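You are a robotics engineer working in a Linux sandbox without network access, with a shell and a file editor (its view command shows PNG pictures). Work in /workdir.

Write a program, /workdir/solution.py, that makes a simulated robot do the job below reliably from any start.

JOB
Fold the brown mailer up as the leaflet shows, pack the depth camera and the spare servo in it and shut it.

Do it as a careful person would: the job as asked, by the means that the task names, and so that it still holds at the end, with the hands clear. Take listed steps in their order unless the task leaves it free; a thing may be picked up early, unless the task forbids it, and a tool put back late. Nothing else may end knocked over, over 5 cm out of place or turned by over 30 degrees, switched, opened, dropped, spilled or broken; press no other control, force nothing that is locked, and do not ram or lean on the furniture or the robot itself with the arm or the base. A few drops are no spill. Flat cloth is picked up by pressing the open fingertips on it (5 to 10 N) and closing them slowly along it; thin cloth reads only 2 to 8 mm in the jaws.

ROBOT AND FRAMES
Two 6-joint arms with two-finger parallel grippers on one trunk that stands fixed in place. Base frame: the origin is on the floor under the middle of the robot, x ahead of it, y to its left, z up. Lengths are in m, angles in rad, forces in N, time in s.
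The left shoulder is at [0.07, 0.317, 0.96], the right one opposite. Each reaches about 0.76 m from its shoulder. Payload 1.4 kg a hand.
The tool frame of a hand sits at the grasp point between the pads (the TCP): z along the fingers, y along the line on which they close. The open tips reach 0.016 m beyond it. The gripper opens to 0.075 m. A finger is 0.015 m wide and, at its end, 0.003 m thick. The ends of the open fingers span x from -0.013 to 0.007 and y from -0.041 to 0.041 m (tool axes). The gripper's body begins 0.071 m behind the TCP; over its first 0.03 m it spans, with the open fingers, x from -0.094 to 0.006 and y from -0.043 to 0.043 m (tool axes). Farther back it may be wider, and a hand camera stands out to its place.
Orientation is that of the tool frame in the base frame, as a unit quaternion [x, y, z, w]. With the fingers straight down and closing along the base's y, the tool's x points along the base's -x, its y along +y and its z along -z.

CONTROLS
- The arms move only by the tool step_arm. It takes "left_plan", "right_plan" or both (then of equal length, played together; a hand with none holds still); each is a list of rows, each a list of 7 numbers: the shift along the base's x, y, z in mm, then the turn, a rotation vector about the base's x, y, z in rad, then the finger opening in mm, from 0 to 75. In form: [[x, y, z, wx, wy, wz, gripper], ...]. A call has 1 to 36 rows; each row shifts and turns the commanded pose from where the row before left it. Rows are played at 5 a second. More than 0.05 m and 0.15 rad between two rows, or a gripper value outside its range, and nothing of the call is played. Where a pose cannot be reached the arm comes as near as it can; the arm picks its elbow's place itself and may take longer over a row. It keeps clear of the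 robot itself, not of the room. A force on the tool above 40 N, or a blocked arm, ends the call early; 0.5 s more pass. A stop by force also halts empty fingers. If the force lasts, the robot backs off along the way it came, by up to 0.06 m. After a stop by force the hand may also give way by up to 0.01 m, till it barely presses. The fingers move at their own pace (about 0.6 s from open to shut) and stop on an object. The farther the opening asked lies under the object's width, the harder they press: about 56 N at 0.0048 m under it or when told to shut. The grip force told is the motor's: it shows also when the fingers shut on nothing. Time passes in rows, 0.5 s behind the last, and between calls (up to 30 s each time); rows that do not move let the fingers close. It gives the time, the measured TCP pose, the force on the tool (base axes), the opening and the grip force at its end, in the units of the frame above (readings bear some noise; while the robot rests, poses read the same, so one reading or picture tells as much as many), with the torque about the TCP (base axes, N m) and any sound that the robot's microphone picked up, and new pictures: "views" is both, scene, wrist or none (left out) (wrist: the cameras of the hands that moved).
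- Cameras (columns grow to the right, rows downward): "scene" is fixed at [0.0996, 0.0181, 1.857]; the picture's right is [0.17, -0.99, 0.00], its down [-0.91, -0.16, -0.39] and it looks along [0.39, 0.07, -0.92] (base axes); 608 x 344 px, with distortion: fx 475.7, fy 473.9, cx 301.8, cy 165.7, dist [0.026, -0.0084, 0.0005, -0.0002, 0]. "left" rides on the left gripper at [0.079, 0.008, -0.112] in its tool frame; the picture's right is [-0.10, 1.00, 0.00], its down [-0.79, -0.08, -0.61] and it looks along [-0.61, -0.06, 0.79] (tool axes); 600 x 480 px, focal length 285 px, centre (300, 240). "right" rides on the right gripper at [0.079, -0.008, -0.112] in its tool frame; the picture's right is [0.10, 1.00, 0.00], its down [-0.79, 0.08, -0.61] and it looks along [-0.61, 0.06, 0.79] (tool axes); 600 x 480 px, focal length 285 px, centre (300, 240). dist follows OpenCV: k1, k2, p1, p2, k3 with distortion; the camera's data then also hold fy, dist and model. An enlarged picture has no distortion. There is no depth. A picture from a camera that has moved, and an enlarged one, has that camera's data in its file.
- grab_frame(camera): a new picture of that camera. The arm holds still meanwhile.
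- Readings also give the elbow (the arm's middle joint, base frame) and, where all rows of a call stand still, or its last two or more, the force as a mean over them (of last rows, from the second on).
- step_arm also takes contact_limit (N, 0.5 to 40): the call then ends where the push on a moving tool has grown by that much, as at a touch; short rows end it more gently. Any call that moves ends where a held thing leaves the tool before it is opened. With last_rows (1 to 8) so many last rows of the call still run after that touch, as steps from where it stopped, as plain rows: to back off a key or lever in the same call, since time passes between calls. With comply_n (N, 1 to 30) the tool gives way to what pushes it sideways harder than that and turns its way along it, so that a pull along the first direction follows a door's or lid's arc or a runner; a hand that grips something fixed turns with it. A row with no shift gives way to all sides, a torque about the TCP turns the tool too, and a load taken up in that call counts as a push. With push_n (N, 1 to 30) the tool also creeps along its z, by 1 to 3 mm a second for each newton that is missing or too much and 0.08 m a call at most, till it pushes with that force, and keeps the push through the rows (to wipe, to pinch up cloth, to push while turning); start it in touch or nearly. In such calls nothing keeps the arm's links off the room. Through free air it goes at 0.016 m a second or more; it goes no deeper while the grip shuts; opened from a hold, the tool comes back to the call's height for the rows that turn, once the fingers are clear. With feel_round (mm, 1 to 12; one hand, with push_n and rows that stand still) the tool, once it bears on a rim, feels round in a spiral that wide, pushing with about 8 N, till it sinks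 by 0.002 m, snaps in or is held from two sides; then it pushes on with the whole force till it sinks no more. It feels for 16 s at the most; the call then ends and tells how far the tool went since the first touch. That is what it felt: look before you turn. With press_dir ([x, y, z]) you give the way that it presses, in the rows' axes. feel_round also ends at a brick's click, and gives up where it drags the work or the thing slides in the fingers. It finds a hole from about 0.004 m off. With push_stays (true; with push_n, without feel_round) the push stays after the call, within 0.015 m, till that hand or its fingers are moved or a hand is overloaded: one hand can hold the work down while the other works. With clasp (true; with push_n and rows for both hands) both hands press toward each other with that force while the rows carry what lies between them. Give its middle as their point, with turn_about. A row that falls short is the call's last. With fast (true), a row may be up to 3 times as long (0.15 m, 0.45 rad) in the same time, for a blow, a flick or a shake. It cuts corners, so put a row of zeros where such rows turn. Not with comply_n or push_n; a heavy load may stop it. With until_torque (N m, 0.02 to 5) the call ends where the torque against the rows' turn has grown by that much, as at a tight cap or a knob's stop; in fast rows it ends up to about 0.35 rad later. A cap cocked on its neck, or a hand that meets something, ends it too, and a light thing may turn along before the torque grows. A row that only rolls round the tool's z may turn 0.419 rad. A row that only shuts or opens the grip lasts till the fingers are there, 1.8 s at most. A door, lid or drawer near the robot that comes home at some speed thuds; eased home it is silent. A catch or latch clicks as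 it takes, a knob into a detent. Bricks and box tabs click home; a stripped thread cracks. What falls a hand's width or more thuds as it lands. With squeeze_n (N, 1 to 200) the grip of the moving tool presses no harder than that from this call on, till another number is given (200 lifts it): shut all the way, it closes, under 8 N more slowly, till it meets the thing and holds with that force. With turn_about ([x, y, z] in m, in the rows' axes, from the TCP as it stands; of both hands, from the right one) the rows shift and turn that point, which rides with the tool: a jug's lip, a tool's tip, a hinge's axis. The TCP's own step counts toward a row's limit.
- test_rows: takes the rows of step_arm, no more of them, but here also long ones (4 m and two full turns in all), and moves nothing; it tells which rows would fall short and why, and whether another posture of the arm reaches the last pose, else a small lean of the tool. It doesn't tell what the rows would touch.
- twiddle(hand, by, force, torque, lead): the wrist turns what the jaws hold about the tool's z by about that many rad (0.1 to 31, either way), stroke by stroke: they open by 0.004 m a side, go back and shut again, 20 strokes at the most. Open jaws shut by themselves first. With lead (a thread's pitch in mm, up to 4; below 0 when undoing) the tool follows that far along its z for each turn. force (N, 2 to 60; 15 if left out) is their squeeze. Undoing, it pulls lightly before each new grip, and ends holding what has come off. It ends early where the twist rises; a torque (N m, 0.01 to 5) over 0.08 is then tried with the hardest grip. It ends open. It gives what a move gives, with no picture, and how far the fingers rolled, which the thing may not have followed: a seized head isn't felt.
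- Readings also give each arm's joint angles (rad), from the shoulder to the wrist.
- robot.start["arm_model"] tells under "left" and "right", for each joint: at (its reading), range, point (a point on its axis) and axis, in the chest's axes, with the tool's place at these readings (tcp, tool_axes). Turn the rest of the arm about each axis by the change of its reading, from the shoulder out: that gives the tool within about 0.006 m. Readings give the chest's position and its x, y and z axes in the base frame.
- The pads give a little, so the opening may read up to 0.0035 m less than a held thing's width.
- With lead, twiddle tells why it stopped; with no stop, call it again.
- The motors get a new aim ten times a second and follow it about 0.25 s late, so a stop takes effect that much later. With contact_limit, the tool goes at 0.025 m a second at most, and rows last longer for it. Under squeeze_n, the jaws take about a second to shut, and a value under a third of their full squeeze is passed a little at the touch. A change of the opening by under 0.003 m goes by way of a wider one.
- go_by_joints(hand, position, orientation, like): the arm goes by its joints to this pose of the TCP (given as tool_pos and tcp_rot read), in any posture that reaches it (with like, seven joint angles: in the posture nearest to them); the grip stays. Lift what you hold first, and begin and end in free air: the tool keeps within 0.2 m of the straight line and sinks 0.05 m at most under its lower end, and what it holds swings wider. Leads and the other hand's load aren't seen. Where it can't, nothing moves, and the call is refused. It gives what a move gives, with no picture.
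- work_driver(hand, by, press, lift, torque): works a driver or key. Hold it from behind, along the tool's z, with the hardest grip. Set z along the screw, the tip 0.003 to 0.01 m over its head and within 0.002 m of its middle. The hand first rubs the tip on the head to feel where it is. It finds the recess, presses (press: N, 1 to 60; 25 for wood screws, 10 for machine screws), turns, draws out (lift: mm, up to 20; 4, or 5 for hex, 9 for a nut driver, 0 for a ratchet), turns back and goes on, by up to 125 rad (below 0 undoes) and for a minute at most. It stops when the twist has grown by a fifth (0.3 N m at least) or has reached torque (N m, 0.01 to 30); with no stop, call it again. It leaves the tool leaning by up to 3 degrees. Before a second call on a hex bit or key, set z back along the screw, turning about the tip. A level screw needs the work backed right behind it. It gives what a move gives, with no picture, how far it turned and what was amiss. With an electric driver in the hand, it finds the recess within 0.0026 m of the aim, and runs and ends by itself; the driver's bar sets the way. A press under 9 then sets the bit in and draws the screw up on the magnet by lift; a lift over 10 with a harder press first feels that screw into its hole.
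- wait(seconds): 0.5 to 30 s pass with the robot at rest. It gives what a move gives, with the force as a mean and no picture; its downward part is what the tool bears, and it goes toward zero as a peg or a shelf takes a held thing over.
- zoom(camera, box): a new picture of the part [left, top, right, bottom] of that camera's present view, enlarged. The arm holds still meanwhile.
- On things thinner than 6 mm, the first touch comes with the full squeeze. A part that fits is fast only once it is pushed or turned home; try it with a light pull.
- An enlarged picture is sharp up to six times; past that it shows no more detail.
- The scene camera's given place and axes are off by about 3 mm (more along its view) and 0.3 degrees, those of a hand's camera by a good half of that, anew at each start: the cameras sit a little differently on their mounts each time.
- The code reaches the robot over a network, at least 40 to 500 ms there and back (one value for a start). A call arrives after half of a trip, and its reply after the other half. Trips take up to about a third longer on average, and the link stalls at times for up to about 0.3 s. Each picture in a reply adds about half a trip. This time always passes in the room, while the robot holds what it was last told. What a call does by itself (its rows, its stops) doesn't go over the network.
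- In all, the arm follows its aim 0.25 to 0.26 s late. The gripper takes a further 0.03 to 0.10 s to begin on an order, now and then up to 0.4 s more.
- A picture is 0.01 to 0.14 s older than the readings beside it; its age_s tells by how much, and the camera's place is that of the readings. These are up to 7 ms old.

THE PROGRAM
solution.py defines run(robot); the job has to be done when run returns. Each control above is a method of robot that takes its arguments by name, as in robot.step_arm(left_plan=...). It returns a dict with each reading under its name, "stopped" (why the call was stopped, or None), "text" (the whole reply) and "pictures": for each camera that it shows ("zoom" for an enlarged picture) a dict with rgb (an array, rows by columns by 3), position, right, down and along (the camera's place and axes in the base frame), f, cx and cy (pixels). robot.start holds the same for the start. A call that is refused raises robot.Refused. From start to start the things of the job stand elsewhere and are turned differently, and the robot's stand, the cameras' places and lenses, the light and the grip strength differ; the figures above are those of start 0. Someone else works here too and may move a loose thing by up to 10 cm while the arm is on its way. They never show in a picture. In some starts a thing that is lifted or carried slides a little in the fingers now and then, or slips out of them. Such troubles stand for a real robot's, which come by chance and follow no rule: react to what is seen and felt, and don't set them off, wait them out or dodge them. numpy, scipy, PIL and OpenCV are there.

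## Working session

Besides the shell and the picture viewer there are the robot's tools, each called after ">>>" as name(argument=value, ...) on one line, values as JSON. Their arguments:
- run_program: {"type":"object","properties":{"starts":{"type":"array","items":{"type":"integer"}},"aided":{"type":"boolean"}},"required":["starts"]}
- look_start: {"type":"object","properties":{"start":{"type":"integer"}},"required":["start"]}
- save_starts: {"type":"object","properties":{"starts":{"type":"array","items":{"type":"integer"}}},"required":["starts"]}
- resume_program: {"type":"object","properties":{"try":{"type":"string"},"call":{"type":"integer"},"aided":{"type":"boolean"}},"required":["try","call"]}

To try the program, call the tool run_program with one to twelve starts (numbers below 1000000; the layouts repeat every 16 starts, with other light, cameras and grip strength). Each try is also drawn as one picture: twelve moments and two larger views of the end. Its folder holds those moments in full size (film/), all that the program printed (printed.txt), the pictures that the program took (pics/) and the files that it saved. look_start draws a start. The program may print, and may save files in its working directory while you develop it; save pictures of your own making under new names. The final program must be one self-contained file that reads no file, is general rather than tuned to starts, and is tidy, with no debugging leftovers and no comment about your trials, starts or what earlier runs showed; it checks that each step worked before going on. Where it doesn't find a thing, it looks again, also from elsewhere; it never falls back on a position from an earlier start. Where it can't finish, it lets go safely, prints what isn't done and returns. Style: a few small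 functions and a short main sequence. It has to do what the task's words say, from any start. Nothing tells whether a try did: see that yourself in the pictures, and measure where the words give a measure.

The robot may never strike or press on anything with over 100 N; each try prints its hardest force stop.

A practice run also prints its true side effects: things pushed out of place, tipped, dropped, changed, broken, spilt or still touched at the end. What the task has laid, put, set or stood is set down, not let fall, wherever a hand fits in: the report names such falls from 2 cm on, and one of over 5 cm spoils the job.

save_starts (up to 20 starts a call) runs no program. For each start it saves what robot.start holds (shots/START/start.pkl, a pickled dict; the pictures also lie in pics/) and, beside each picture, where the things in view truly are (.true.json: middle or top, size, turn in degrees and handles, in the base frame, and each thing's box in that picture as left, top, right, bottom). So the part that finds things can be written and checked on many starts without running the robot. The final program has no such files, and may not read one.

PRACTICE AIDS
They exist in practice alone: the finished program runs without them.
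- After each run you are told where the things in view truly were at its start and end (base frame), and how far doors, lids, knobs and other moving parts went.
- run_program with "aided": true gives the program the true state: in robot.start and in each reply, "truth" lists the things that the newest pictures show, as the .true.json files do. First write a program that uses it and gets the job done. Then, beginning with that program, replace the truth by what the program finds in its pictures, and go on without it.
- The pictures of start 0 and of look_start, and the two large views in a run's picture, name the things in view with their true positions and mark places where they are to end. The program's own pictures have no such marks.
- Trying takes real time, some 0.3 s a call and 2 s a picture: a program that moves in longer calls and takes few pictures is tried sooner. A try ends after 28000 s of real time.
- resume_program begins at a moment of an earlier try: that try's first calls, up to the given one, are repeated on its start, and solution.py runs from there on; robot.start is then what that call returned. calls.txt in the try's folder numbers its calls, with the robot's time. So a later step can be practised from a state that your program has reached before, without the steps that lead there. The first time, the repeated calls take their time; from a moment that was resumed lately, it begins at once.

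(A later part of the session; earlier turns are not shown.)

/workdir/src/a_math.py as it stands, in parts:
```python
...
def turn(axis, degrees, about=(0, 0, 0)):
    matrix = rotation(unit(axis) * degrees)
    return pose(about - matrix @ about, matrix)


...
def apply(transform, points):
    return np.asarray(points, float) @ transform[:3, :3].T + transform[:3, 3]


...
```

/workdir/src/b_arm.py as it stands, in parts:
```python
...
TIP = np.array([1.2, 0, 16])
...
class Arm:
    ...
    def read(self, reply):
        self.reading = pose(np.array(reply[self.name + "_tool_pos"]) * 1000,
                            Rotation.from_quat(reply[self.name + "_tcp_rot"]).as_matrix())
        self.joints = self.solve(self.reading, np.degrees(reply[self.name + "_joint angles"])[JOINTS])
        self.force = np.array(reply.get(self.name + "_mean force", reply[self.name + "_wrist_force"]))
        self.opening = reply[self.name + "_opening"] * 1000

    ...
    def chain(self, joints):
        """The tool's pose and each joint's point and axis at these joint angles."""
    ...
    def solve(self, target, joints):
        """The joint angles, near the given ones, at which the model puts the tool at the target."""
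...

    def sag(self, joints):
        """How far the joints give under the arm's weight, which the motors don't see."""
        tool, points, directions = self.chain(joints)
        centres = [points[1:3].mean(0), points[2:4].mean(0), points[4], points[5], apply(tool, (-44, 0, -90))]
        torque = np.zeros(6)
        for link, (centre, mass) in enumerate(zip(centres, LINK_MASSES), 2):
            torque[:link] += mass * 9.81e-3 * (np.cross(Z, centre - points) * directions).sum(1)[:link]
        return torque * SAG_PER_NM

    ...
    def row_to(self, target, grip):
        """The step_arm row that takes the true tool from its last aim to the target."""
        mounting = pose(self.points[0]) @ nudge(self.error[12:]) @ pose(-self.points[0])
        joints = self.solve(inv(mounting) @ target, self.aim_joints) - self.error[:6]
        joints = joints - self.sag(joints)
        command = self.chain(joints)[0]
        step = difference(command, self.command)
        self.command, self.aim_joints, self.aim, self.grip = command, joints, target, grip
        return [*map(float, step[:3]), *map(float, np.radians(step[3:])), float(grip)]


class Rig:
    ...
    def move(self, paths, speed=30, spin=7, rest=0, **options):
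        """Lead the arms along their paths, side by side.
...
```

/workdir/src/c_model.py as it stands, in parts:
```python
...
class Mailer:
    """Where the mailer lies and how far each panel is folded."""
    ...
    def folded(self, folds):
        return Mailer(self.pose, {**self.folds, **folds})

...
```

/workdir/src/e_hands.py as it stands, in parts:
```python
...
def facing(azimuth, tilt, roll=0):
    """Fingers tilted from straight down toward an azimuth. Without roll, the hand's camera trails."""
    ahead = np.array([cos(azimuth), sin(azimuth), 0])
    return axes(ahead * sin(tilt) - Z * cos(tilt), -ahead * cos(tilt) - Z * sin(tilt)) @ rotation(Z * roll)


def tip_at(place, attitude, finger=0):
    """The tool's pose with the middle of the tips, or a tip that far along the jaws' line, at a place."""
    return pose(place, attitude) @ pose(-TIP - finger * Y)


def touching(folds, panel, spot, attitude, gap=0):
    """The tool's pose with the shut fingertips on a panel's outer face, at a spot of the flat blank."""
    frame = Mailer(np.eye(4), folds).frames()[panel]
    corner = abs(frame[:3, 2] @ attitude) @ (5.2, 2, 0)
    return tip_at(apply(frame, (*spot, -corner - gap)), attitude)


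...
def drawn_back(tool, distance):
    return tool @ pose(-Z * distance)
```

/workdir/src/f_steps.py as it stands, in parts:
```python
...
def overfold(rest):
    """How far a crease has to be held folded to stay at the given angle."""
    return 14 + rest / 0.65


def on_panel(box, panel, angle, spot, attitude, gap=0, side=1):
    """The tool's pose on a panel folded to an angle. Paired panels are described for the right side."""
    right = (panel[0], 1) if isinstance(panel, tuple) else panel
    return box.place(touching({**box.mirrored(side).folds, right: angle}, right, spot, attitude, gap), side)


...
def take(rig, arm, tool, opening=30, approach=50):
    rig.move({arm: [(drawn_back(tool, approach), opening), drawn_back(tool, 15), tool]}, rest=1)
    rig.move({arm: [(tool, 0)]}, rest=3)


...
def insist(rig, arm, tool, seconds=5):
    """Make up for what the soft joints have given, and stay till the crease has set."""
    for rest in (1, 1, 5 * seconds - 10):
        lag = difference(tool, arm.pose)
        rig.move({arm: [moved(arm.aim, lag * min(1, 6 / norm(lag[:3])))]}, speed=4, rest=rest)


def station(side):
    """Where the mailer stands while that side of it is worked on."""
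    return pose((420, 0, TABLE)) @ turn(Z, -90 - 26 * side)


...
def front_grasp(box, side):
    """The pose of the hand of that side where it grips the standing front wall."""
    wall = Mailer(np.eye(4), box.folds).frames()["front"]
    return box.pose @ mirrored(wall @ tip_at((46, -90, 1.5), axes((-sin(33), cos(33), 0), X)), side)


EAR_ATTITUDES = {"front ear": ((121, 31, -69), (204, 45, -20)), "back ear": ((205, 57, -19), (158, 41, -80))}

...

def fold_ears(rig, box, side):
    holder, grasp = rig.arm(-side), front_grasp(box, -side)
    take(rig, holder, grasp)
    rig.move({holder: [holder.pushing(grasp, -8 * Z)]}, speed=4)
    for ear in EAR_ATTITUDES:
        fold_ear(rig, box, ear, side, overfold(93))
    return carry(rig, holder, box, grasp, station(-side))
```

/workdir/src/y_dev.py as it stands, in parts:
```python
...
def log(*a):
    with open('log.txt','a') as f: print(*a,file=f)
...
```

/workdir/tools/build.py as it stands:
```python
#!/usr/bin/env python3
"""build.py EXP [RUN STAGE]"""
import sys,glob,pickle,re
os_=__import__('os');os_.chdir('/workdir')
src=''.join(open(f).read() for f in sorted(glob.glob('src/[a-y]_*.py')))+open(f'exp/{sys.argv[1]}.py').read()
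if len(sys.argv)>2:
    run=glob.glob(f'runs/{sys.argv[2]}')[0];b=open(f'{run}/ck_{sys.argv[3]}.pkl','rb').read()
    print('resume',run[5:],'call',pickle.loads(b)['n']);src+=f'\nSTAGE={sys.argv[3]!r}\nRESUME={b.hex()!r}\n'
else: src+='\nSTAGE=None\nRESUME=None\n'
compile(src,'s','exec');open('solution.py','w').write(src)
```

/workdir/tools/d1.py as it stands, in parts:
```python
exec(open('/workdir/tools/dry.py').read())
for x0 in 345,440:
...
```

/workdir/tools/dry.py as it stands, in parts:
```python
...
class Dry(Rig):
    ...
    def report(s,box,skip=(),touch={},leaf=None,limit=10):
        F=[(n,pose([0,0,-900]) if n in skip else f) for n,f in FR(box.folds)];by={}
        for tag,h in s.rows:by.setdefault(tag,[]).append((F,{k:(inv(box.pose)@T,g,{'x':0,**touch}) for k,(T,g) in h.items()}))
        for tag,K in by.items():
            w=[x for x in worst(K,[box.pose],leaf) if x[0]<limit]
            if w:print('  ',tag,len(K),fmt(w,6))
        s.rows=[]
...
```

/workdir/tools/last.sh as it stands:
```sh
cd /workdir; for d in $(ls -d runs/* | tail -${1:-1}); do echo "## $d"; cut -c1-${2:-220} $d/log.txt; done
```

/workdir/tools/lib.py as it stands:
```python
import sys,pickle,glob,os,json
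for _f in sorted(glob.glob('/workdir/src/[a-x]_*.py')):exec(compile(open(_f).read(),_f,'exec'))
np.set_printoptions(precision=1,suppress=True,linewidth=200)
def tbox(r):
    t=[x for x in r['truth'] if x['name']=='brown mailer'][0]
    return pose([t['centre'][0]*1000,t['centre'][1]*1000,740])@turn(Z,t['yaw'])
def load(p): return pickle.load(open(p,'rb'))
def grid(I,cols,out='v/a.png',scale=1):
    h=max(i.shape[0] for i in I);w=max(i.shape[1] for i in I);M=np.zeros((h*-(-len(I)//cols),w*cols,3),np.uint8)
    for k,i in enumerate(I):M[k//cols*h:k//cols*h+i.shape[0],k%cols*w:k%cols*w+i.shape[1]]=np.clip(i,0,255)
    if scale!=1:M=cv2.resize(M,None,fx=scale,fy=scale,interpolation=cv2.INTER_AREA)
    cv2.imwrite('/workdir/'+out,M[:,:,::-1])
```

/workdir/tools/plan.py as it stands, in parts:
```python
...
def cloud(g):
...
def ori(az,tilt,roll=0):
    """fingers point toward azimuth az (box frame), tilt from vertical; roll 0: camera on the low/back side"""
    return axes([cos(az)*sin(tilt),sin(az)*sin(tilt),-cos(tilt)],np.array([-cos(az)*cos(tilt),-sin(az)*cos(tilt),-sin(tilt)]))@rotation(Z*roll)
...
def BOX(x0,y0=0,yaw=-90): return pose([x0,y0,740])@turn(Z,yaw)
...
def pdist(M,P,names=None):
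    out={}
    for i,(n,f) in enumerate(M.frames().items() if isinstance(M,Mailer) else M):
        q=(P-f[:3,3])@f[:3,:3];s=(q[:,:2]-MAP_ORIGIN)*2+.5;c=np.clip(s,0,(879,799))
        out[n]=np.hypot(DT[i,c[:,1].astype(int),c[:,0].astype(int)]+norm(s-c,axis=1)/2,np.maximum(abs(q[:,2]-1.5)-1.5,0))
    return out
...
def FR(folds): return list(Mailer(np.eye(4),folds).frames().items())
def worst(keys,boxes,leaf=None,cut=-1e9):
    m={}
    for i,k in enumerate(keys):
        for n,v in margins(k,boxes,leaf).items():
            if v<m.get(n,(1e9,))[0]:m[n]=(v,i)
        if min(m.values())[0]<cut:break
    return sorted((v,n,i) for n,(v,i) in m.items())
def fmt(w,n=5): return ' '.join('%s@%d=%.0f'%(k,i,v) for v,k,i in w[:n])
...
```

```bash
cd /workdir && python3 - <<'EOF'
import re
s=open('src/f_steps.py').read()
a=s.index('EAR_ATTITUDES =');b=s.index('def fold_ears')
s=s[:a]+'''EAR_ATTITUDES = {"front ear": ((121, 31, -69), (162, 38, -45), (204, 45, -20)),
                 "back ear": ((200, 59, 60), (155, 61, 80), (122, 53, 0))}


def fold_ear(rig, box, ear, side, angle):
    arm, start = rig.arm(side), box.folds[ear, side]

    def at(fold, gap=0):
        attitude = facing(*(np.interp(fold, (0, 80, 160), keys) for keys in zip(*EAR_ATTITUDES[ear])))
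        return on_panel(box, (ear, side), fold, (115, -91) if ear == "front ear" else (111, 84), attitude, gap, side)

    rig.move({arm: [(drawn_back(at(start, 14), 80), 0)]}, rest=1)
    rig.move({arm: [at(start, 12)]}, speed=20, rest=1)
    for folds in np.array_split(np.linspace(start, angle, 15), 3):
        rig.move({arm: [at(fold) for fold in folds]}, speed=12)
    insist(rig, arm, at(angle))
    rig.move({arm: [at(fold) for fold in np.arange(angle - 10, 90, -15)] + [at(80, 8), drawn_back(at(80, 10), 90)]}, speed=20)


'''+s[b:]
open('src/f_steps.py','w').write(s)
EOF
cat > tools/d2.py <<'EOF'
exec(open('/workdir/tools/dry.py').read())
b=Mailer(station(1),{'front':81,'back':82,'flap':17});r=Dry(b)
fold_ears(r,b,1);r.rows=[x for x in r.rows if x[0][:4] in('fold','insi')];r.report(b,skip=[('front ear',1),('back ear',1)],touch={'front':70},leaf=145,limit=13)
EOF
python3 tools/d2.py; python3 tools/build.py e8 029_start11 S
```

```text
   fold_ear:138 44 R(wing,1)@39=0 Rlid@43=12
   insist:43 40 R(wing,1)@21=7 Rlid@21=12
   fold_ear:140 27 Rnear@26=-8 R(wing,1)@14=1 Rbody@26=10
resume 029_start11 call 147
```

```bash
cd /workdir && cat >> tools/plan.py <<'EOF'
def polish(make,x,spread,boxes,leaf=None,it=400,seed=0,bias={}):
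    rng=np.random.default_rng(seed);x=np.array(x,float).ravel();spread=np.array(spread,float).ravel()
    def f(x,cut=-1e9):
        w=worst(make(*x),boxes,leaf,cut-max([0,*bias.values()]));return -3*np.log(sum(np.exp(-(v+bias.get(n,0))/3) for v,n,_ in w)),w
    s,w=f(x);print('start',fmt(w,6))
    for k in range(it):
        y=x+rng.normal(size=len(x))*spread*(1-k/it*.8)*(rng.random(len(x))<max(.25,2.5/len(x)));s2,w2=f(y,s)
        if s2>s+.01:s,w,x=s2,w2,y
    print([int(v) for v in x.round()],fmt(w,7));return x
def keyed(t,ts,A): return [np.interp(t,ts,c) for c in np.reshape(A,(len(ts),-1)).T]
EOF
cat > tools/p6.py <<'EOF'
exec(open('/workdir/tools/plan.py').read())
ear,y='back ear',1
f=lambda th:{'back':83,'front':82,'flap':17,('front ear',1):92,(ear,1):th}
ths=(-5,10,25,40,55,70,85,100,115,130,145,158);FF=[FR(f(th)) for th in ths]
def mk(*A):
    return [(F,{1:(touching(f(th),(ear,1),(112,84),ori(*keyed(th,(0,55,110,160),A)),12*(th<0)),0,{(ear,1):-35})}) for F,th in zip(FF,ths)]
BB=[BOX(420,0,-116)]
polish(mk,[[(200,60,60),(170,62,60),(150,50,-30),(155,42,-70)],[(198,62,-45),(175,60,-70),(160,50,-70),(155,42,-70)]][int(sys.argv[1])],[(6,4,15)]*4,BB,145)
EOF
(python3 tools/p6.py 0 & python3 tools/p6.py 1; wait)
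```

```text
start R(wing,1)@5=-0 R(frontear,1)@11=11 Rleaf@0=12 Rface@0=12 Rlid@11=16 Rfront@11=17
[200, 60, 48, 140, 58, 89, 145, 54, -25, 156, 41, -69] R(frontear,1)@9=12 Rface@0=12 R(wing,1)@6=14 Rlid@11=15 Rj4@4=15 Rleaf@0=17 Rfront@11=18
start R(frontear,1)@9=6 Rj6@0=9 Rfront@9=9 R(wing,1)@0=11 Rface@0=11 Rtable@0=15
[197, 62, -45, 170, 51, -61, 160, 46, -35, 152, 45, -53] Rface@0=10 Rj6@0=11 R(wing,1)@0=11 R(frontear,1)@11=13 Rtable@0=14 Rlid@11=17 Rj5@0=19
```

```bash
cd /workdir && python3 - <<'EOF'
import re
s=open('src/f_steps.py').read()
a=s.index('EAR_ATTITUDES =');b=s.index('def fold_ears')
s=s[:a]+'''EAR_ATTITUDES = {"front ear": {0: (121, 31, -69), 160: (204, 45, -20)},
                 "back ear": {0: (200, 60, 48), 55: (143, 58, 85), 110: (145, 54, -25), 160: (156, 41, -69)}}


def keyed(value, attitudes):
    """The attitude at a value, from a table of attitudes."""
    return facing(*(np.interp(value, list(attitudes), column) for column in zip(*attitudes.values())))


def fold_ear(rig, box, ear, side, angle):
    arm, start = rig.arm(side), box.folds[ear, side]

    def at(fold, gap=0, like=None):
        return on_panel(box, (ear, side), fold, (115, -91) if ear == "front ear" else (112, 84),
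                        keyed(like or fold, EAR_ATTITUDES[ear]), gap, side)

    rig.move({arm: [(drawn_back(at(start, 14), 70), 0)]}, rest=1)
    rig.move({arm: [at(start, 12)]}, speed=20, rest=1)
    for folds in np.array_split(np.linspace(start, angle, 15), 3):
        rig.move({arm: [at(fold) for fold in folds]}, speed=12)
    insist(rig, arm, at(angle))
    rig.move({arm: [at(fold, 0, angle) for fold in np.arange(angle - 10, 90, -15)]
              + [at(80, 8, angle), drawn_back(at(80, 10, angle), 90)]}, speed=20)


'''+s[b:]
open('src/f_steps.py','w').write(s)
EOF
python3 tools/d2.py; python3 tools/build.py e8 029_start11 S
```

```text
resume 029_start11 call 147Traceback (most recent call last):
  File "/workdir/tools/d2.py", line 3, in <module>
    fold_ears(r,b,1);r.rows=[x for x in r.rows if x[0][:4] in('fold','insi')];r.report(b,skip=[('front ear',1),('back ear',1)],touch={'front':70},leaf=145,limit=13)
    ~~~~~~~~~^^^^^^^
  File "/workdir/src/f_steps.py", line 154, in fold_ears
    fold_ear(rig, box, ear, side, overfold(93))
    ~~~~~~~~^^^^^^^^^^^^^^^^^^^^^^^^^^^^^^^^^^^
  File "/workdir/src/f_steps.py", line 140, in fold_ear
    rig.move({arm: [(drawn_back(at(start, 14), 70), 0)]}, rest=1)
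                                ~~^^^^^^^^^^^
  File "/workdir/src/f_steps.py", line 138, in at
    keyed(like or fold, EAR_ATTITUDES[ear]), gap, side)
    ~~~~~^^^^^^^^^^^^^^^^^^^^^^^^^^^^^^^^^^
TypeError: keyed() missing 1 required positional argument: 'A'
```

>>> resume_program(try="029_start11", call=147, aided=true)

```text
start 11: the program ran to its end; ended at 390 s after 58 calls; force stops 0; side effects: none; picture: runs/030_start11/film.png
truly, at the start (base frame, m): brown mailer middle [0.416, -0.017, 0.741], turned -96.0 degrees; depth camera middle [0.358, -0.314, 0.749], turned -64.0 degrees; brown mailer inside top [0.42, -0.017, 0.743], turned -96.0 degrees; spare servo middle [0.383, 0.296, 0.75], turned 124.0 degrees; brown mailer left front ear middle [0.347, 0.094, 0.741], turned to -0.0 degrees (shut 90.0, open 0.0); brown mailer left outer wall middle [0.429, 0.097, 0.741], turned to -0.0 degrees (shut 90.0, open 0.0); brown mailer front wall middle [0.335, -0.008, 0.741], turned to 0.0 degrees (shut 90.0, open 0.0); brown mailer left wall top middle [0.432, 0.13, 0.741], turned to -0.0 degrees (shut 90.0, open 0.0); brown mailer left inner wall middle [0.436, 0.163, 0.741], turned to -0.0 degrees (shut 90.0, open 0.0); brown mailer right front ear middle [0.325, -0.11, 0.741], turned to -0.0 degrees (shut 90.0, open 0.0); brown mailer left back ear middle [0.508, 0.076, 0.741], turned to 0.0 degrees (shut 90.0, open 0.0); brown mailer right outer wall middle [0.404, -0.13, 0.741], turned to -0.0 degrees (shut 90.0, open 0.0); brown mailer right wall top middle [0.4, -0.164, 0.741], turned to -0.0 degrees (shut 90.0, open 0.0); brown mailer back wall middle [0.498, -0.026, 0.741], turned to -0.0 degrees (shut 90.0, open 0.0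); brown mailer right inner wall middle [0.397, -0.196, 0.741], turned to -0.0 degrees (shut 90.0, open 0.0); brown mailer right back ear middle [0.485, -0.127, 0.741], turned to 0.0 degrees (shut 90.0, open 0.0)
truly, at the end (base frame, m): brown mailer middle [0.419, 0.002, 0.741], turned -115.0 degrees; depth camera middle [0.358, -0.314, 0.749], turned -64.0 degrees; brown mailer inside top [0.423, 0.0, 0.743], turned -115.0 degrees; spare servo middle [0.392, 0.273, 0.75], turned 124.0 degrees; brown mailer right lid wing middle [0.436, -0.099, 0.854], turned to 55.8 degrees (shut 90.0, open 0.0); brown mailer right inner wall middle [0.343, -0.162, 0.742], turned to 0.1 degrees (shut 90.0, open 0.0); brown mailer right wall top middle [0.357, -0.132, 0.742], turned to 0.2 degrees (shut 90.0, open 0.0); brown mailer right back ear middle [0.416, -0.091, 0.775], turned to 74.7 degrees (shut 90.0, open 0.0); brown mailer left front ear middle [0.421, 0.089, 0.774], turned to 91.3 degrees (shut 90.0, open 0.0); brown mailer right outer wall middle [0.371, -0.101, 0.742], turned to 0.4 degrees (shut 90.0, open 0.0); brown mailer right front ear middle [0.354, -0.054, 0.774], turned to 92.5 degrees (shut 90.0, open 0.0); brown mailer tuck flap middle [0.496, -0.034, 0.925], turned to 17.4 degrees (shut 90.0, open 0.0); brown mailer left inner wall middle [0.496, 0.166, 0.742], turned to -0.0 degrees (shut 90.0, open 0.0); brown mailer left wall top middle [0.482, 0.136, 0.742], turned to 0.0 degrees (shut 90.0, open 0.0); brown mailer left lid wing middle [0.508, 0.054, 0.854], turned to 56.3 degrees (shut 90.0, open 0.0); brown mailer lid middle [0.488, -0.03, 0.85], turned to 0.4 degrees (shut 90.0, open 0.0)
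truly, parts that move: brown mailer left front ear turns from 90 (shut) to 0 (open) degrees: -0 at the start, -7.7 to 157 on the way, 91.3 at the end; brown mailer left outer wall turns from 90 (shut) to 0 (open) degrees: -0 at the start, -0 to 0.7 on the way, 0.4 at the end; brown mailer front wall turns from 90 (shut) to 0 (open) degrees: 0 at the start, 0 to 138.6 on the way, 78.5 at the end; brown mailer left wall top turns from 90 (shut) to 0 (open) degrees: -0 at the start, -0 to 0.1 on the way, 0 at the end; brown mailer left inner wall turns from 90 (shut) to 0 (open) degrees: -0 at the start, -0 to -0 on the way, -0 at the end; brown mailer right front ear turns from 90 (shut) to 0 (open) degrees: -0 at the start, -7.7 to 158.7 on the way, 92.5 at the end; brown mailer left back ear turns from 90 (shut) to 0 (open) degrees: 0 at the start, -13.9 to 138 on the way, 79 at the end; brown mailer right outer wall turns from 90 (shut) to 0 (open) degrees: -0 at the start, -1.1 to 0.6 on the way, 0.4 at the end
```

```bash
cd /workdir && tools/last.sh 1 160
```

```text
## runs/030_start11
148 take l(-48 -59 41)g30.4 B=82 F=80 flap=18
149 take l(-49 -58 40)g2.6
150 fold_ear l(-49 -59 38)F(-0 -5 14)g2.6
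151 fold_ear r(136 -108 98)
152 fold_ear r(118 -72 39)
153 fold_ear r(119 -41 39) RF=27
154 fold_ear r(88 -24 43) RF=84
155 fold_ear r(48 -35 44) RF=150
156 insist r(49 -41 43) RF=157
157 insist r(50 -42 42)
158 insist r(49 -42 43) RF=159
159 fold_ear r(157 -1 109) RF=93
160 fold_ear r(168 98 64)
161 fold_ear r(110 72 34)
162 fold_ear r(108 36 33) tilt1 B=92 RB=35
163 fold_ear r(86 18 35) d(-4 3 2) tilt1 B=93 RB=82 Rw=86 lid=2
164 fold_ear r(57 36 38) B=78 RB=137 Rw=76
165 insist r(57 34 35) RB=134 Rw=77
166 insist r(57 34 35)F(5 -4 3)
167 insist r(57 33 34) B=77 RB=132 Rw=76
168 fold_ear r(153 -0 109) RB=75 Rw=56
169 carry l(-49 -61 44)g2.6 d(-1 -9 50) tilt2 F=78
170 let_go l(-50 -61 39)g29.6 d(-0 2 1)
171 let_go l(-71 -66 82)g29.6
172 observe r(177 -150 171) l(-232 40 171)
175 snap
   at [422.  -2.] -65 flap=18 B=82 F=80 Rw=56 RF=92
176 == CK ears1 t=330
177 take r(46 -59 40)g29.8
178 take r(46 -58 40)g2.6 F=80
179 fold_ear r(47 -59 38)F(2 0 17)g2.6
180 fold_ear l(-136 -110 96)
181 fold_ear l(-118 -74 38)
182 fold_ear l(-121 -43 37) LF=24
183 fold_ear l(-89 -25 42) LF=82
184 fold_ear l(-50 -33 44) LF=145
185 insist l(-50 -42 43) LF=156
186 insist l(-50 -41 43)
187 insist l(-49 -42 44)
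188 fold_ear l(-160 1 108) LF=91
189 fold_ear l(-171 97 64)
190 fold_ear l(-112 72 33)
191 fold_ear l(-112 34 30) LB=36
192 fold_ear l(-88 18 35) d(3 2 -2) tilt1 B=93 LB=79 Lw=84
193 fold_ear l(-59 36 37)F(-5 -4 4) B=78 LB=137 Lw=76 lid=0
194 insist l(-57 34 35)F(-5 -3 4) Lw=78
195 insist l(-56 33 35)
196 insist l(-57 33 35) B=77
197 fold_ear l(-158 -4 106) LB=79 Lw=56
198 carry r(47 -59 44)g2.6 d(-3 -11 -47) tilt2 F=78
199 let_go r(47 -59 40)g29.6 d(1 3 -1)
200 let_go r(67 -64 82)g29.6
201 observe r(229 42 171) l(-180 -147 170)
204 snap
   at [419.   2.] -115 flap=17 B=82 F=80 Lw=56 LF=91 Rw=56 RB=75 RF=92
205 == CK ears-1 t=390
end t=390
```

```bash
cd /workdir && sed -i 's/^def keyed(t,ts,A)/def kk(t,ts,A)/' tools/plan.py && cat > tools/p6.py <<'EOF'
exec(open('/workdir/tools/plan.py').read())
ear,y='back ear',1
f=lambda th,b=82:{'back':b,'front':82,'flap':17,('front ear',1):100,(ear,1):th}
ths=(-5,10,25,40,55,70,85,100,115,130,150,175);FF=[FR(f(th,np.interp(th,(0,30,90,150),(82,93,93,79)))) for th in ths]
FF=[[x for x in F if x[0]!=(ear,1)]+[x for x in FR(f(th)) if x[0]==(ear,1)] for F,th in zip(FF,ths)]
def mk(*A):
    return [(F,{1:(touching(f(th),(ear,1),(114,84),ori(*kk(th,(0,50,110,175),A)),12*(th<0)),0,{(ear,1):-35,'back':35})}) for F,th in zip(FF,ths)]
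BB=[BOX(420,0,-116)]
polish(mk,[[(200,62,30),(170,60,-50),(150,50,-50),(150,42,-70)],[(198,62,-45),(175,60,-70),(160,50,-70),(155,42,-70)]][int(sys.argv[1])],[(6,4,15)]*4,BB,145)
EOF
(python3 tools/p6.py 0 & python3 tools/p6.py 1; wait)
```

```text
start Rtable@1=5 R(backear,1)@1=10 R(frontear,1)@9=10 Rface@0=12 Rlid@11=16 Rj5@0=17
[198, 62, 67, 147, 57, -77, 167, 46, -35, 141, 36, -74] R(backear,1)@11=10 Rface@0=10 Rtable@2=12 R(frontear,1)@10=16 Rleaf@0=16 Rlid@11=16 Rj5@0=17
start R(frontear,1)@9=7 R(backear,1)@11=8 Rj6@0=8 Rfront@9=9 Rface@0=11 Rlid@11=14
[197, 61, -42, 160, 59, -33, 169, 39, -57, 140, 40, -65] Rface@0=10 R(backear,1)@11=11 Rj6@0=13 Rtable@0=13 R(frontear,1)@11=14 Rlid@11=17 Rj5@0=19
```

```bash
cd /workdir && python3 - <<'EOF'
s=open('src/f_steps.py').read()
s=s.replace('{0: (200, 60, 48), 55: (143, 58, 85), 110: (145, 54, -25), 160: (156, 41, -69)}','{0: (196, 62, -40), 50: (162, 58, -40), 110: (165, 42, -55), 175: (141, 38, -68)}')
s=s.replace('else (112, 84)','else (115, 85)')
s=s.replace('''    for ear in EAR_ATTITUDES:
        fold_ear(rig, box, ear, side, overfold(93))''','''    fold_ear(rig, box, "front ear", side, 163)
    fold_ear(rig, box, "back ear", side, 178)''')
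open('src/f_steps.py','w').write(s)
EOF
python3 tools/d2.py; python3 tools/build.py e8 029_start11 S
```

```text
   fold_ear:140 13 Rj6@11=-4
   fold_ear:141 10 Rj6@5=2 Rtable@8=12 R(wing,1)@8=13
   fold_ear:143 34 Rback@33=-1 arms@33=5 Rlid@33=9 R(wing,1)@33=11
   insist:43 40 Rback@21=-1 arms@21=5 Rlid@20=9 R(wing,1)@20=11
   fold_ear:145 23 arms@11=4
resume 029_start11 call 147
```

>>> resume_program(try="029_start11", call=147, aided=true)

```text
start 11: the program ran to its end; ended at 297 s after 13 calls; force stops 0; side effects: mailer front is still touched; picture: runs/031_start11/film.png
truly, at the start (base frame, m): brown mailer middle [0.416, -0.017, 0.741], turned -96.0 degrees; depth camera middle [0.358, -0.314, 0.749], turned -64.0 degrees; brown mailer inside top [0.42, -0.017, 0.743], turned -96.0 degrees; spare servo middle [0.383, 0.296, 0.75], turned 124.0 degrees; brown mailer left front ear middle [0.347, 0.094, 0.741], turned to -0.0 degrees (shut 90.0, open 0.0); brown mailer left outer wall middle [0.429, 0.097, 0.741], turned to -0.0 degrees (shut 90.0, open 0.0); brown mailer front wall middle [0.335, -0.008, 0.741], turned to 0.0 degrees (shut 90.0, open 0.0); brown mailer left wall top middle [0.432, 0.13, 0.741], turned to -0.0 degrees (shut 90.0, open 0.0); brown mailer left inner wall middle [0.436, 0.163, 0.741], turned to -0.0 degrees (shut 90.0, open 0.0); brown mailer right front ear middle [0.325, -0.11, 0.741], turned to -0.0 degrees (shut 90.0, open 0.0); brown mailer left back ear middle [0.508, 0.076, 0.741], turned to 0.0 degrees (shut 90.0, open 0.0); brown mailer right outer wall middle [0.404, -0.13, 0.741], turned to -0.0 degrees (shut 90.0, open 0.0); brown mailer right wall top middle [0.4, -0.164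, 0.741], turned to -0.0 degrees (shut 90.0, open 0.0); brown mailer back wall middle [0.498, -0.026, 0.741], turned to -0.0 degrees (shut 90.0, open 0.0); brown mailer right inner wall middle [0.397, -0.196, 0.741], turned to -0.0 degrees (shut 90.0, open 0.0); brown mailer right back ear middle [0.485, -0.127, 0.741], turned to 0.0 degrees (shut 90.0, open 0.0)
truly, at the end (base frame, m): brown mailer middle [0.425, -0.002, 0.742], turned -117.0 degrees; depth camera middle [0.358, -0.314, 0.749], turned -64.0 degrees; brown mailer inside top [0.429, -0.004, 0.743], turned -117.0 degrees; spare servo middle [0.392, 0.273, 0.75], turned 124.0 degrees; brown mailer left front ear middle [0.421, 0.115, 0.77], turned to -0.9 degrees (shut 90.0, open 0.0); brown mailer front wall middle [0.375, 0.024, 0.771], turned to 79.8 degrees (shut 90.0, open 0.0); brown mailer left outer wall middle [0.477, 0.099, 0.742], turned to 0.5 degrees (shut 90.0, open 0.0); brown mailer right back ear middle [0.429, -0.119, 0.77], turned to -0.8 degrees (shut 90.0, open 0.0); brown mailer right lid wing middle [0.443, -0.117, 0.851], turned to 0.4 degrees (shut 90.0, open 0.0); brown mailer right inner wall middle [0.343, -0.163, 0.742], turned to -0.0 degrees (shut 90.0, open 0.0); brown mailer right wall top middle [0.358, -0.134, 0.742], turned to -0.0 degrees (shut 90.0, open 0.0); brown mailer left wall top middle [0.493, 0.129, 0.742], turned to 0.0 degrees (shut 90.0, open 0.0); brown mailer left back ear middle [0.522, 0.063, 0.77], turned to -0.8 degrees (shut 90.0, open 0.0); brown mailer back wall middle [0.475, -0.028, 0.772], turned to 81.2 degrees (shut 90.0, open 0.0); brown mailer right outer wall middle [0.373, -0.104, 0.742], turned to 0.5 degrees (shut 90.0, open 0.0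); brown mailer right front ear middle [0.359, -0.056, 0.774], turned to 95.5 degrees (shut 90.0, open 0.0)
truly, parts that move: brown mailer left front ear turns from 90 (shut) to 0 (open) degrees: -0 at the start, -1 to -0 on the way, -0.9 at the end; brown mailer left outer wall turns from 90 (shut) to 0 (open) degrees: -0 at the start, -0 to 0.6 on the way, 0.5 at the end; brown mailer front wall turns from 90 (shut) to 0 (open) degrees: 0 at the start, 0 to 80.3 on the way, 79.8 at the end; brown mailer left wall top turns from 90 (shut) to 0 (open) degrees: -0 at the start, -0 to -0 on the way, 0 at the end; brown mailer left inner wall turns from 90 (shut) to 0 (open) degrees: -0 at the start, -0 to -0 on the way, -0 at the end; brown mailer right front ear turns from 90 (shut) to 0 (open) degrees: -0 at the start, -1 to 164.7 on the way, 95.5 at the end; brown mailer left back ear turns from 90 (shut) to 0 (open) degrees: 0 at the start, -0.8 to 0 on the way, -0.8 at the end; brown mailer right outer wall turns from 90 (shut) to 0 (open) degrees: -0 at the start, -0 to 0.5 on the way, 0.5 at the end
EXC
```

```bash
cd /workdir && tools/last.sh 1 160 | grep -v "take\|let_go"
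```

```text
## runs/031_start11
150 fold_ear l(-48 -59 39)F(-1 -0 19)g2.6
151 fold_ear r(134 -110 97)
152 fold_ear r(116 -74 39)
153 fold_ear r(119 -40 39) RF=27
154 fold_ear r(85 -24 42) RF=88
155 fold_ear r(45 -37 44) RF=154
156 insist r(47 -44 42) RF=164
157 insist r(48 -45 42)
158 insist r(47 -43 43)
159 fold_ear r(156 2 108) RF=96
160 !! right hand out of reach, approached as far as the arm can: row 4 (row 4: joint 6 at its end (1 is at the shoulder); short by 0.006 m and 0.017 rad)
,**k);r=G.p.last;f=sys._getframe(1)
  File "solution.py", line 216, in move
    self.play({arm: rows[arm][first:first + 36] for arm in paths}, options)
    ~~~~~~~~~^^^^^^^^^^^^^^^^^^^^^^^^^^^^^^^^^^^^^^^^^^^^^^^^^^^^^^^^^^^^^^
  File "solution.py", line 721, in play
    ok=_play(self,rows,options)
  File "solution.py", line 226, in play
    raise Failed(self.reply["stopped"] or "a pose is out of reach")
<run_path>.Failed: a pose is out of reach

end t=296
```

```bash
cd /workdir && python3 - <<'EOF'
s=open('src/f_steps.py').read()
s=s.replace('''    rig.move({arm: [(drawn_back(at(start, 14), 70), 0)]}, rest=1)''','''    rig.move({arm: [(drawn_back(at(start, 14), 60) @ turn(Z, 15), 0)]}, rest=1)''')
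s=s.replace('175: (141, 38, -68)','175: (152, 42, -62)').replace('side, 178)','side, 175)')
open('src/f_steps.py','w').write(s)
s=open('src/b_arm.py').read()
s=s.replace('''        joints = joints - self.sag(joints)
''','''        joints = self.within_range(joints - self.sag(joints))
''')
s=s.replace('''    def sag(self''','''    def within_range(self, joints):
        """The joint angles cut to their ranges; the tool's attitude yields, the place of its tips doesn't."""
        low, high = (self.range + (2, -2)).T
        tips = apply(self.chain(joints)[0], TIP)
        for _ in range(5):
            if (joints > high).any() or (joints < low).any():
                joints = self.solve(tip_at(tips, self.chain(joints.clip(low, high))[0][:3, :3]), joints)
        return joints.clip(low, high)

    def sag(self''')
open('src/b_arm.py','w').write(s)
EOF
python3 tools/d2.py; python3 tools/build.py e8 029_start11 S
```

```text
   fold_ear:141 10 Rtable@8=12 R(wing,1)@9=13
   fold_ear:143 34 Rback@33=4 Rlid@33=7 R(wing,1)@33=7
   insist:43 40 Rback@20=4 Rlid@20=7 R(wing,1)@20=7
   fold_ear:145 23 R(wing,1)@11=13 Rlid@11=13
resume 029_start11 call 147
```

>>> resume_program(try="029_start11", call=147, aided=true)

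```text
start 11: the program ran to its end; ended at 308 s after 20 calls; force stops 1, the hardest at 40 N; side effects: mailer front is still touched; mailer flap is still touched; mailer right dust is still touched; mailer right back ear is still touched; picture: runs/032_start11/film.png
truly, at the start (base frame, m): brown mailer middle [0.416, -0.017, 0.741], turned -96.0 degrees; depth camera middle [0.358, -0.314, 0.749], turned -64.0 degrees; brown mailer inside top [0.42, -0.017, 0.743], turned -96.0 degrees; spare servo middle [0.383, 0.296, 0.75], turned 124.0 degrees; brown mailer left front ear middle [0.347, 0.094, 0.741], turned to -0.0 degrees (shut 90.0, open 0.0); brown mailer left outer wall middle [0.429, 0.097, 0.741], turned to -0.0 degrees (shut 90.0, open 0.0); brown mailer front wall middle [0.335, -0.008, 0.741], turned to 0.0 degrees (shut 90.0, open 0.0); brown mailer left wall top middle [0.432, 0.13, 0.741], turned to -0.0 degrees (shut 90.0, open 0.0); brown mailer left inner wall middle [0.436, 0.163, 0.741], turned to -0.0 degrees (shut 90.0, open 0.0); brown mailer right front ear middle [0.325, -0.11, 0.741], turned to -0.0 degrees (shut 90.0, open 0.0); brown mailer left back ear middle [0.508, 0.076, 0.741], turned to 0.0 degrees (shut 90.0, open 0.0); brown mailer right outer wall middle [0.404, -0.13, 0.741], turned to -0.0 degrees (shut 90.0, open 0.0); brown mailer right wall top middle [0.4, -0.164, 0.741], turned to -0.0 degrees (shut 90.0, open 0.0); brown mailer back wall middle [0.498, -0.026, 0.741], turned to -0.0 degrees (shut 90.0, open 0.0); brown mailer right inner wall middle [0.397, -0.196, 0.741], turned to -0.0 degrees (shut 90.0, open 0.0); brown mailer right back ear middle [0.485, -0.127, 0.741], turned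 to 0.0 degrees (shut 90.0, open 0.0)
truly, at the end (base frame, m): brown mailer middle [0.467, 0.036, 0.743], turned -110.0 degrees; depth camera middle [0.358, -0.314, 0.749], turned -64.0 degrees; brown mailer inside top [0.471, 0.035, 0.744], turned -110.0 degrees; spare servo middle [0.392, 0.273, 0.75], turned 124.0 degrees; brown mailer right back ear middle [0.465, -0.071, 0.768], turned to 7.7 degrees (shut 90.0, open 0.0); brown mailer left front ear middle [0.448, 0.153, 0.77], turned to -0.9 degrees (shut 90.0, open 0.0); brown mailer right lid wing middle [0.439, -0.052, 0.844], turned to -14.5 degrees (shut 90.0, open 0.0); brown mailer right outer wall middle [0.429, -0.071, 0.743], turned to -3.4 degrees (shut 90.0, open 0.0); brown mailer front wall middle [0.413, 0.056, 0.772], turned to 78.4 degrees (shut 90.0, open 0.0); brown mailer right wall top middle [0.417, -0.103, 0.742], turned to 1.7 degrees (shut 90.0, open 0.0); brown mailer right front ear middle [0.408, -0.024, 0.777], turned to 97.3 degrees (shut 90.0, open 0.0); brown mailer left lid wing middle [0.498, 0.127, 0.838], turned to 0.2 degrees (shut 90.0, open 0.0); brown mailer right inner wall middle [0.406, -0.134, 0.742], turned to 1.4 degrees (shut 90.0, open 0.0); brown mailer lid middle [0.466, 0.038, 0.84], turned to -6.6 degrees (shut 90.0, open 0.0); brown mailer left outer wall middle [0.506, 0.143, 0.742], turned to 1.6 degrees (shut 90.0, open 0.0); brown mailer left back ear middle [0.537, 0.12, 0.766], turned to -1.3 degrees (shut 90.0, open 0.0)
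truly, parts that move: brown mailer left front ear turns from 90 (shut) to 0 (open) degrees: -0 at the start, -1 to -0 on the way, -0.9 at the end; brown mailer left outer wall turns from 90 (shut) to 0 (open) degrees: -0 at the start, -0 to 2.4 on the way, 1.6 at the end; brown mailer front wall turns from 90 (shut) to 0 (open) degrees: 0 at the start, 0 to 80.5 on the way, 78.4 at the end; brown mailer left wall top turns from 90 (shut) to 0 (open) degrees: -0 at the start, -0 to -0 on the way, 0 at the end; brown mailer left inner wall turns from 90 (shut) to 0 (open) degrees: -0 at the start, -0 to -0 on the way, -0 at the end; brown mailer right front ear turns from 90 (shut) to 0 (open) degrees: -0 at the start, -1 to 167 on the way, 97.3 at the end; brown mailer left back ear turns from 90 (shut) to 0 (open) degrees: 0 at the start, -2.9 to 0 on the way, -1.3 at the end; brown mailer right outer wall turns from 90 (shut) to 0 (open) degrees: -0 at the start, -5.5 to 0.5 on the way, -3.4 at the end
EXC
```

```bash
cd /workdir && tools/last.sh 1 160 | grep -v "take\|let_go" | tail -n +12
```

```text
160 fold_ear r(167 89 58)
161 fold_ear r(115 71 33) RB=1
162 fold_ear r(119 41 30)F(4 5 -3) tilt1 RB=13 Ro=-3 Rt=2
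163 fold_ear r(99 32 43)F(22 -3 14) d(-14 5 3) tilt1 Lo=2 RB=8 Rw=-21 lid=-6
164 fold_ear r(99 24 44)F(31 -8 16) d(-30 20 5) tilt2 F=78 LB=-2 Ro=-5 Rw=-15 lid=-12
165 insist r(100 22 43)F(30 -5 16) d(-2 2 1) tilt2 Rw=-13 lid=-14
166 insist r(99 20 42)F(32 -6 17) tilt2 lid=-16
167 !! stopped in row 3 (right hand): the force on the tool passed its limit at 40 N (the readings are from after the stop); the commanded pose is now the measu
hs}, options)
    ~~~~~~~~~^^^^^^^^^^^^^^^^^^^^^^^^^^^^^^^^^^^^^^^^^^^^^^^^^^^^^^^^^^^^^^
  File "solution.py", line 730, in play
    ok=_play(self,rows,options)
  File "solution.py", line 235, in play
    raise Failed(self.reply["stopped"] or "a pose is out of reach")
<run_path>.Failed: stopped in row 3 (right hand): the force on the tool passed its limit at 40 N (the readings are from after the stop); the commanded pose is n

end t=308
```

```bash
cd /workdir && cat > tools/p6.py <<'EOF'
exec(open('/workdir/tools/plan.py').read())
ear,y='back ear',1
f=lambda th,b=82:{'back':b,'front':80,'flap':17,('front ear',1):int(sys.argv[2]),(ear,1):th}
G=(front_grasp(Mailer(np.eye(4),f(0)),-1),3,{'x':0,'front':70,('front ear',-1):100})
ths=(-5,10,25,40,55,70,85,100,115,130,150,170);FF=[FR(f(th,np.interp(th,(0,30,90,150),(82,93,93,79)))) for th in ths]
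FF=[[x for x in F if x[0]!=(ear,1)]+[x for x in FR(f(th)) if x[0]==(ear,1)] for F,th in zip(FF,ths)]
def mk(*A):
    return [(F,{-1:G,1:(touching(f(th),(ear,1),(118,int(sys.argv[1])),ori(*kk(th,(0,85,170),A)),12*(th<0)),0,{(ear,1):-25,'back':35})}) for F,th in zip(FF,ths)]
BB=[BOX(420,0,-116)]
polish(mk,[(198,55,70),(130,48,80),(110,35,60)],[(6,4,15)]*3,BB,145,it=300)
EOF
(python3 tools/p6.py 73 96 >/tmp/1 & python3 tools/p6.py 73 0 >/tmp/2; wait; cat /tmp/1 /tmp/2)
```

```text
start R(backear,1)@11=-1 R(frontear,1)@10=0 arms@11=2 Rlid@11=2 Rface@0=9 Rback@11=14
[203, 56, 43, 147, 41, 89, 115, 55, 34] R(frontear,1)@9=7 R(backear,1)@11=9 Rface@0=13 Rfront@11=15 Rleaf@0=15 Rtable@0=17 Rlid@10=19
start R(backear,1)@11=-1 arms@11=2 Rlid@11=2 Rface@0=9 R(frontear,1)@8=12 Rback@11=14
[200, 62, 61, 159, 36, 74, 112, 50, 63] R(backear,1)@11=9 R(frontear,1)@11=10 Rface@0=12 Rleaf@0=15 Rj5@0=17 Rfront@11=19 arms@11=19
```

```bash
cd /workdir && python3 - <<'EOF'
import re
s=open('src/f_steps.py').read()
s=re.sub(r'"back ear": \{0: \(196.*','"back ear": {0: (201, 58, 60), 85: (152, 40, 78), 170: (114, 50, 58)}}',s)
s=s.replace('else (115, 85)','else (118, 74)').replace(' @ turn(Z, 15), 0)',', 0)')
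s=s.replace('''    fold_ear(rig, box, "front ear", side, 163)
    fold_ear(rig, box, "back ear", side, 175)''','''    fold_ear(rig, box, "back ear", side, 175)
    fold_ear(rig, box, "front ear", side, 163)''')
open('src/f_steps.py','w').write(s)
EOF
cat > tools/d2.py <<'EOF'
exec(open('/workdir/tools/dry.py').read())
b=Mailer(station(1),{'front':81,'back':82,'flap':17});r=Dry(b);take(r,r.left,front_grasp(b,-1));r.rows=[]
fold_ear(r,b,'back ear',1,170);r.report(b,skip=[('back ear',1)],touch={'front':70},leaf=145,limit=13)
b=b.folded({('back ear',1):100});fold_ear(r,b,'front ear',1,163);r.report(b,skip=[('front ear',1)],touch={'front':70},leaf=145,limit=13)
EOF
python3 tools/d2.py; grep -n "rig.move\|insist" src/f_steps.py | tail -8 | cut -c1-90; python3 tools/build.py e8 029_start11 S
```

```text
   fold_ear:143 22 R(wing,1)@11=-1 Rlid@21=12
   insist:43 20 R(wing,1)@0=-1 Rlid@1=12
   fold_ear:145 12 R(frontear,1)@2=5 R(wing,1)@0=5
   fold_ear:140 21 Rbody@6=-20
114:    rig.move({pusher: [at(fold, 0) for fold in np.arange(angle - 5, 75, -10)] + [at(72
115:    rig.move({holder: [hold, drawn_back(hold, 10), drawn_back(hold, 95), *way_in[::-1]
140:    rig.move({arm: [(drawn_back(at(start, 14), 60), 0)]}, rest=1)
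141:    rig.move({arm: [at(start, 12)]}, speed=20, rest=1)
143:        rig.move({arm: [at(fold) for fold in folds]}, speed=12)
144:    insist(rig, arm, at(angle))
145:    rig.move({arm: [at(fold, 0, angle) for fold in np.arange(angle - 10, 90, -15)]
152:    rig.move({holder: [holder.pushing(grasp, -8 * Z)]}, speed=4)
resume 029_start11 call 147
```

```bash
cd /workdir && python3 - <<'EOF'
import re
s=open('src/f_steps.py').read()
s=s.replace('(114, 50, 58)','(110, 51, 66)').replace(', like=None','').replace('like or fold','fold')
s=s.replace('''[at(fold, 0, angle) for fold in np.arange(angle - 10, 90, -15)]
              + [at(80, 8, angle), drawn_back(at(80, 10, angle), 90)]}''','''[at(fold) for fold in np.arange(angle - 10, 90, -15)] + [at(85, 8), drawn_back(at(85, 10), 80)]}''')
open('src/f_steps.py','w').write(s)
EOF
python3 tools/d2.py;  python3 tools/build.py e8 029_start11 S
```

```text
   fold_ear:143 22 R(wing,1)@11=-1 R(frontear,1)@21=5 Rfront@21=13 arms@21=13
   insist:43 20 R(frontear,1)@4=5 R(wing,1)@1=5 arms@1=13 Rfront@4=13
   fold_ear:145 11 R(wing,1)@2=-1 R(frontear,1)@0=6
resume 029_start11 call 147
```

```bash
cd /workdir && cat > /tmp/a.py <<'EOF'
exec(open('/workdir/tools/plan.py').read())
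for b in 82,93:
  for th in range(0,171,20):
    f={'back':82,('back ear',1):th};T=touching(f,('back ear',1),(118,74),keyed(th,EAR_ATTITUDES['back ear']))
    d=pdist(FR({'back':b}),apply(T,cloud(0)))['wing',1];print(b,th,'%.0f'%d.min(),cloud(0)[d.argmin()].round(),end=' | ')
  print()
EOF
python3 /tmp/a.py
```

```text
82 0 25 [-34.  32. -44.] | 82 20 15 [-42.  32. -44.] | 82 40 6 [-51.  32. -44.] | 82 60 2 [-59.  32. -44.] | 82 80 0 [-63.  32. -48.] | 82 100 0 [-76.  32. -52.] | 82 120 0 [-85.  32. -52.] | 82 140 0 [-89.  32. -48.] | 82 160 4 [-89.  32. -48.] | 
93 0 39 [-20.  30. -40.] | 93 20 26 [-26.  32. -44.] | 93 40 14 [-26.  32. -44.] | 93 60 4 [-34.  32. -44.] | 93 80 0 [-42.  32. -44.] | 93 100 0 [-49.  25. -36.] | 93 120 0 [-52.  20. -32.] | 93 140 0 [-57.  25. -36.] | 93 160 0 [-57.  25. -36.] | 
```

```bash
cd /workdir && cat > tools/p6.py <<'EOF'
exec(open('/workdir/tools/plan.py').read())
ear,y='back ear',1
f=lambda th,b=82:{'back':b,'front':80,'flap':17,(ear,1):th}
G=(front_grasp(Mailer(np.eye(4),f(0)),-1),3,{'x':0,'front':70,('front ear',-1):100})
BB=[BOX(420,0,-116)]
def go(ths,ks,spot,seed):
    FF=[FR(f(th,np.interp(th,(ths[0],ths[0]+30,90,150),(82,93,93,79)))) for th in ths]
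    FF=[[x if x[0]!=(ear,1) else z for x,z in zip(F,FR(f(th)))] for F,th in zip(FF,ths)]
    def mk(*A):
        return [(F,{-1:G,1:(touching(f(th),(ear,1),spot,ori(*kk(th,ks,A)),12*(th==ths[0])),0,{(ear,1):-25,'back':35})}) for F,th in zip(FF,ths)]
    polish(mk,seed,[(6,4,15)]*len(ks),BB,145,it=300)
if sys.argv[1]=='0': go((-5,10,25,40,55,70,85,100,115,130,150,170),(0,55,110,170),(118,76),[(200,60,60),(140,60,88),(120,55,40),(130,45,-20)])
else:
    go((-5,10,25,40,55,70,85),(0,85),(118,73),[(200,60,70),(120,58,88)])
    go((30,45,60,80,100,115,130,150,170),(30,100,170),(117,80),[(175,55,-30),(160,42,-40),(150,40,-60)])
EOF
(python3 tools/p6.py 0 >/tmp/1 & python3 tools/p6.py 1 >/tmp/2; wait; cat /tmp/1 /tmp/2)
```

```text
start Rj4@4=5 arms@11=6 R(wing,1)@7=9 Rbody@4=11 Rface@0=12 Rleaf@0=14
[200, 57, 47, 137, 58, 58, 118, 60, 49, 124, 47, -13] Rface@0=11 Rlid@11=11 R(frontear,1)@11=12 R(wing,1)@6=14 arms@11=14 Rflap@11=15 Rj4@4=18
start R(frontear,1)@6=1 Rj6@6=9 Rbody@6=10 Rj4@5=10 Rleaf@0=11 Rface@0=12
[200, 59, 54, 135, 54, 84] Rface@0=12 Rleaf@0=16 Rtable@0=19 Rj5@0=20 R(wing,1)@4=21 R(backear,1)@1=23 Rj4@5=24
start R(wing,1)@4=7 Rlid@8=14 arms@8=15 R(backear,1)@8=16 Rface@0=19 Rback@8=22
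[177, 62, -60, 147, 43, -35, 147, 50, -53] R(wing,1)@3=18 R(frontear,1)@6=19 R(backear,1)@8=19 arms@7=20 Rlid@8=20 Rfront@7=21 Rback@8=22
```

```bash
cd /workdir && python3 - <<'EOF'
import re
s=open('src/f_steps.py').read()
s=re.sub(r'"back ear": \{0: \(201.*','"back ear": {0: (200, 58, 52), 55: (137, 58, 60), 110: (118, 59, 47), 170: (127, 48, -15)}}',s)
s=s.replace('else (118, 74)','else (118, 76)')
open('src/f_steps.py','w').write(s)
EOF
python3 tools/d2.py;  python3 tools/build.py e8 029_start11 S
```

```text
   fold_ear:143 29 Rlid@28=7 arms@28=8 R(wing,1)@25=9 Rflap@28=10 R(frontear,1)@18=10
   insist:43 20 Rlid@0=7 arms@1=8 Rflap@0=10 R(frontear,1)@3=10
   fold_ear:145 18 Rbody@17=-10 Rnear@17=-8 Rlid@0=7 R(wing,1)@2=8 Rflap@0=11 R(frontear,1)@0=12
   fold_ear:140 19 Rbody@5=-25 Rnear@0=-3
resume 029_start11 call 147
```

```bash
cd /workdir && sed -i 's/+ \[at(85, 8), drawn_back(at(85, 10), 80)\]/+ [at(85, 10), raised(at(85, 25), 70)]/; s/"back ear", side, 175/"back ear", side, 172/' src/f_steps.py; python3 tools/d2.py;  python3 tools/build.py e8 029_start11 S
```

```text
   fold_ear:143 29 Rlid@28=7 arms@28=8 R(wing,1)@25=9 Rflap@28=10 R(frontear,1)@18=10
   insist:43 20 Rlid@0=7 arms@1=8 Rflap@0=10 R(frontear,1)@3=10
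   fold_ear:145 18 Rlid@0=7 R(wing,1)@2=8 Rflap@0=11 R(frontear,1)@0=12
   fold_ear:140 19 Rbody@8=5
resume 029_start11 call 147
```

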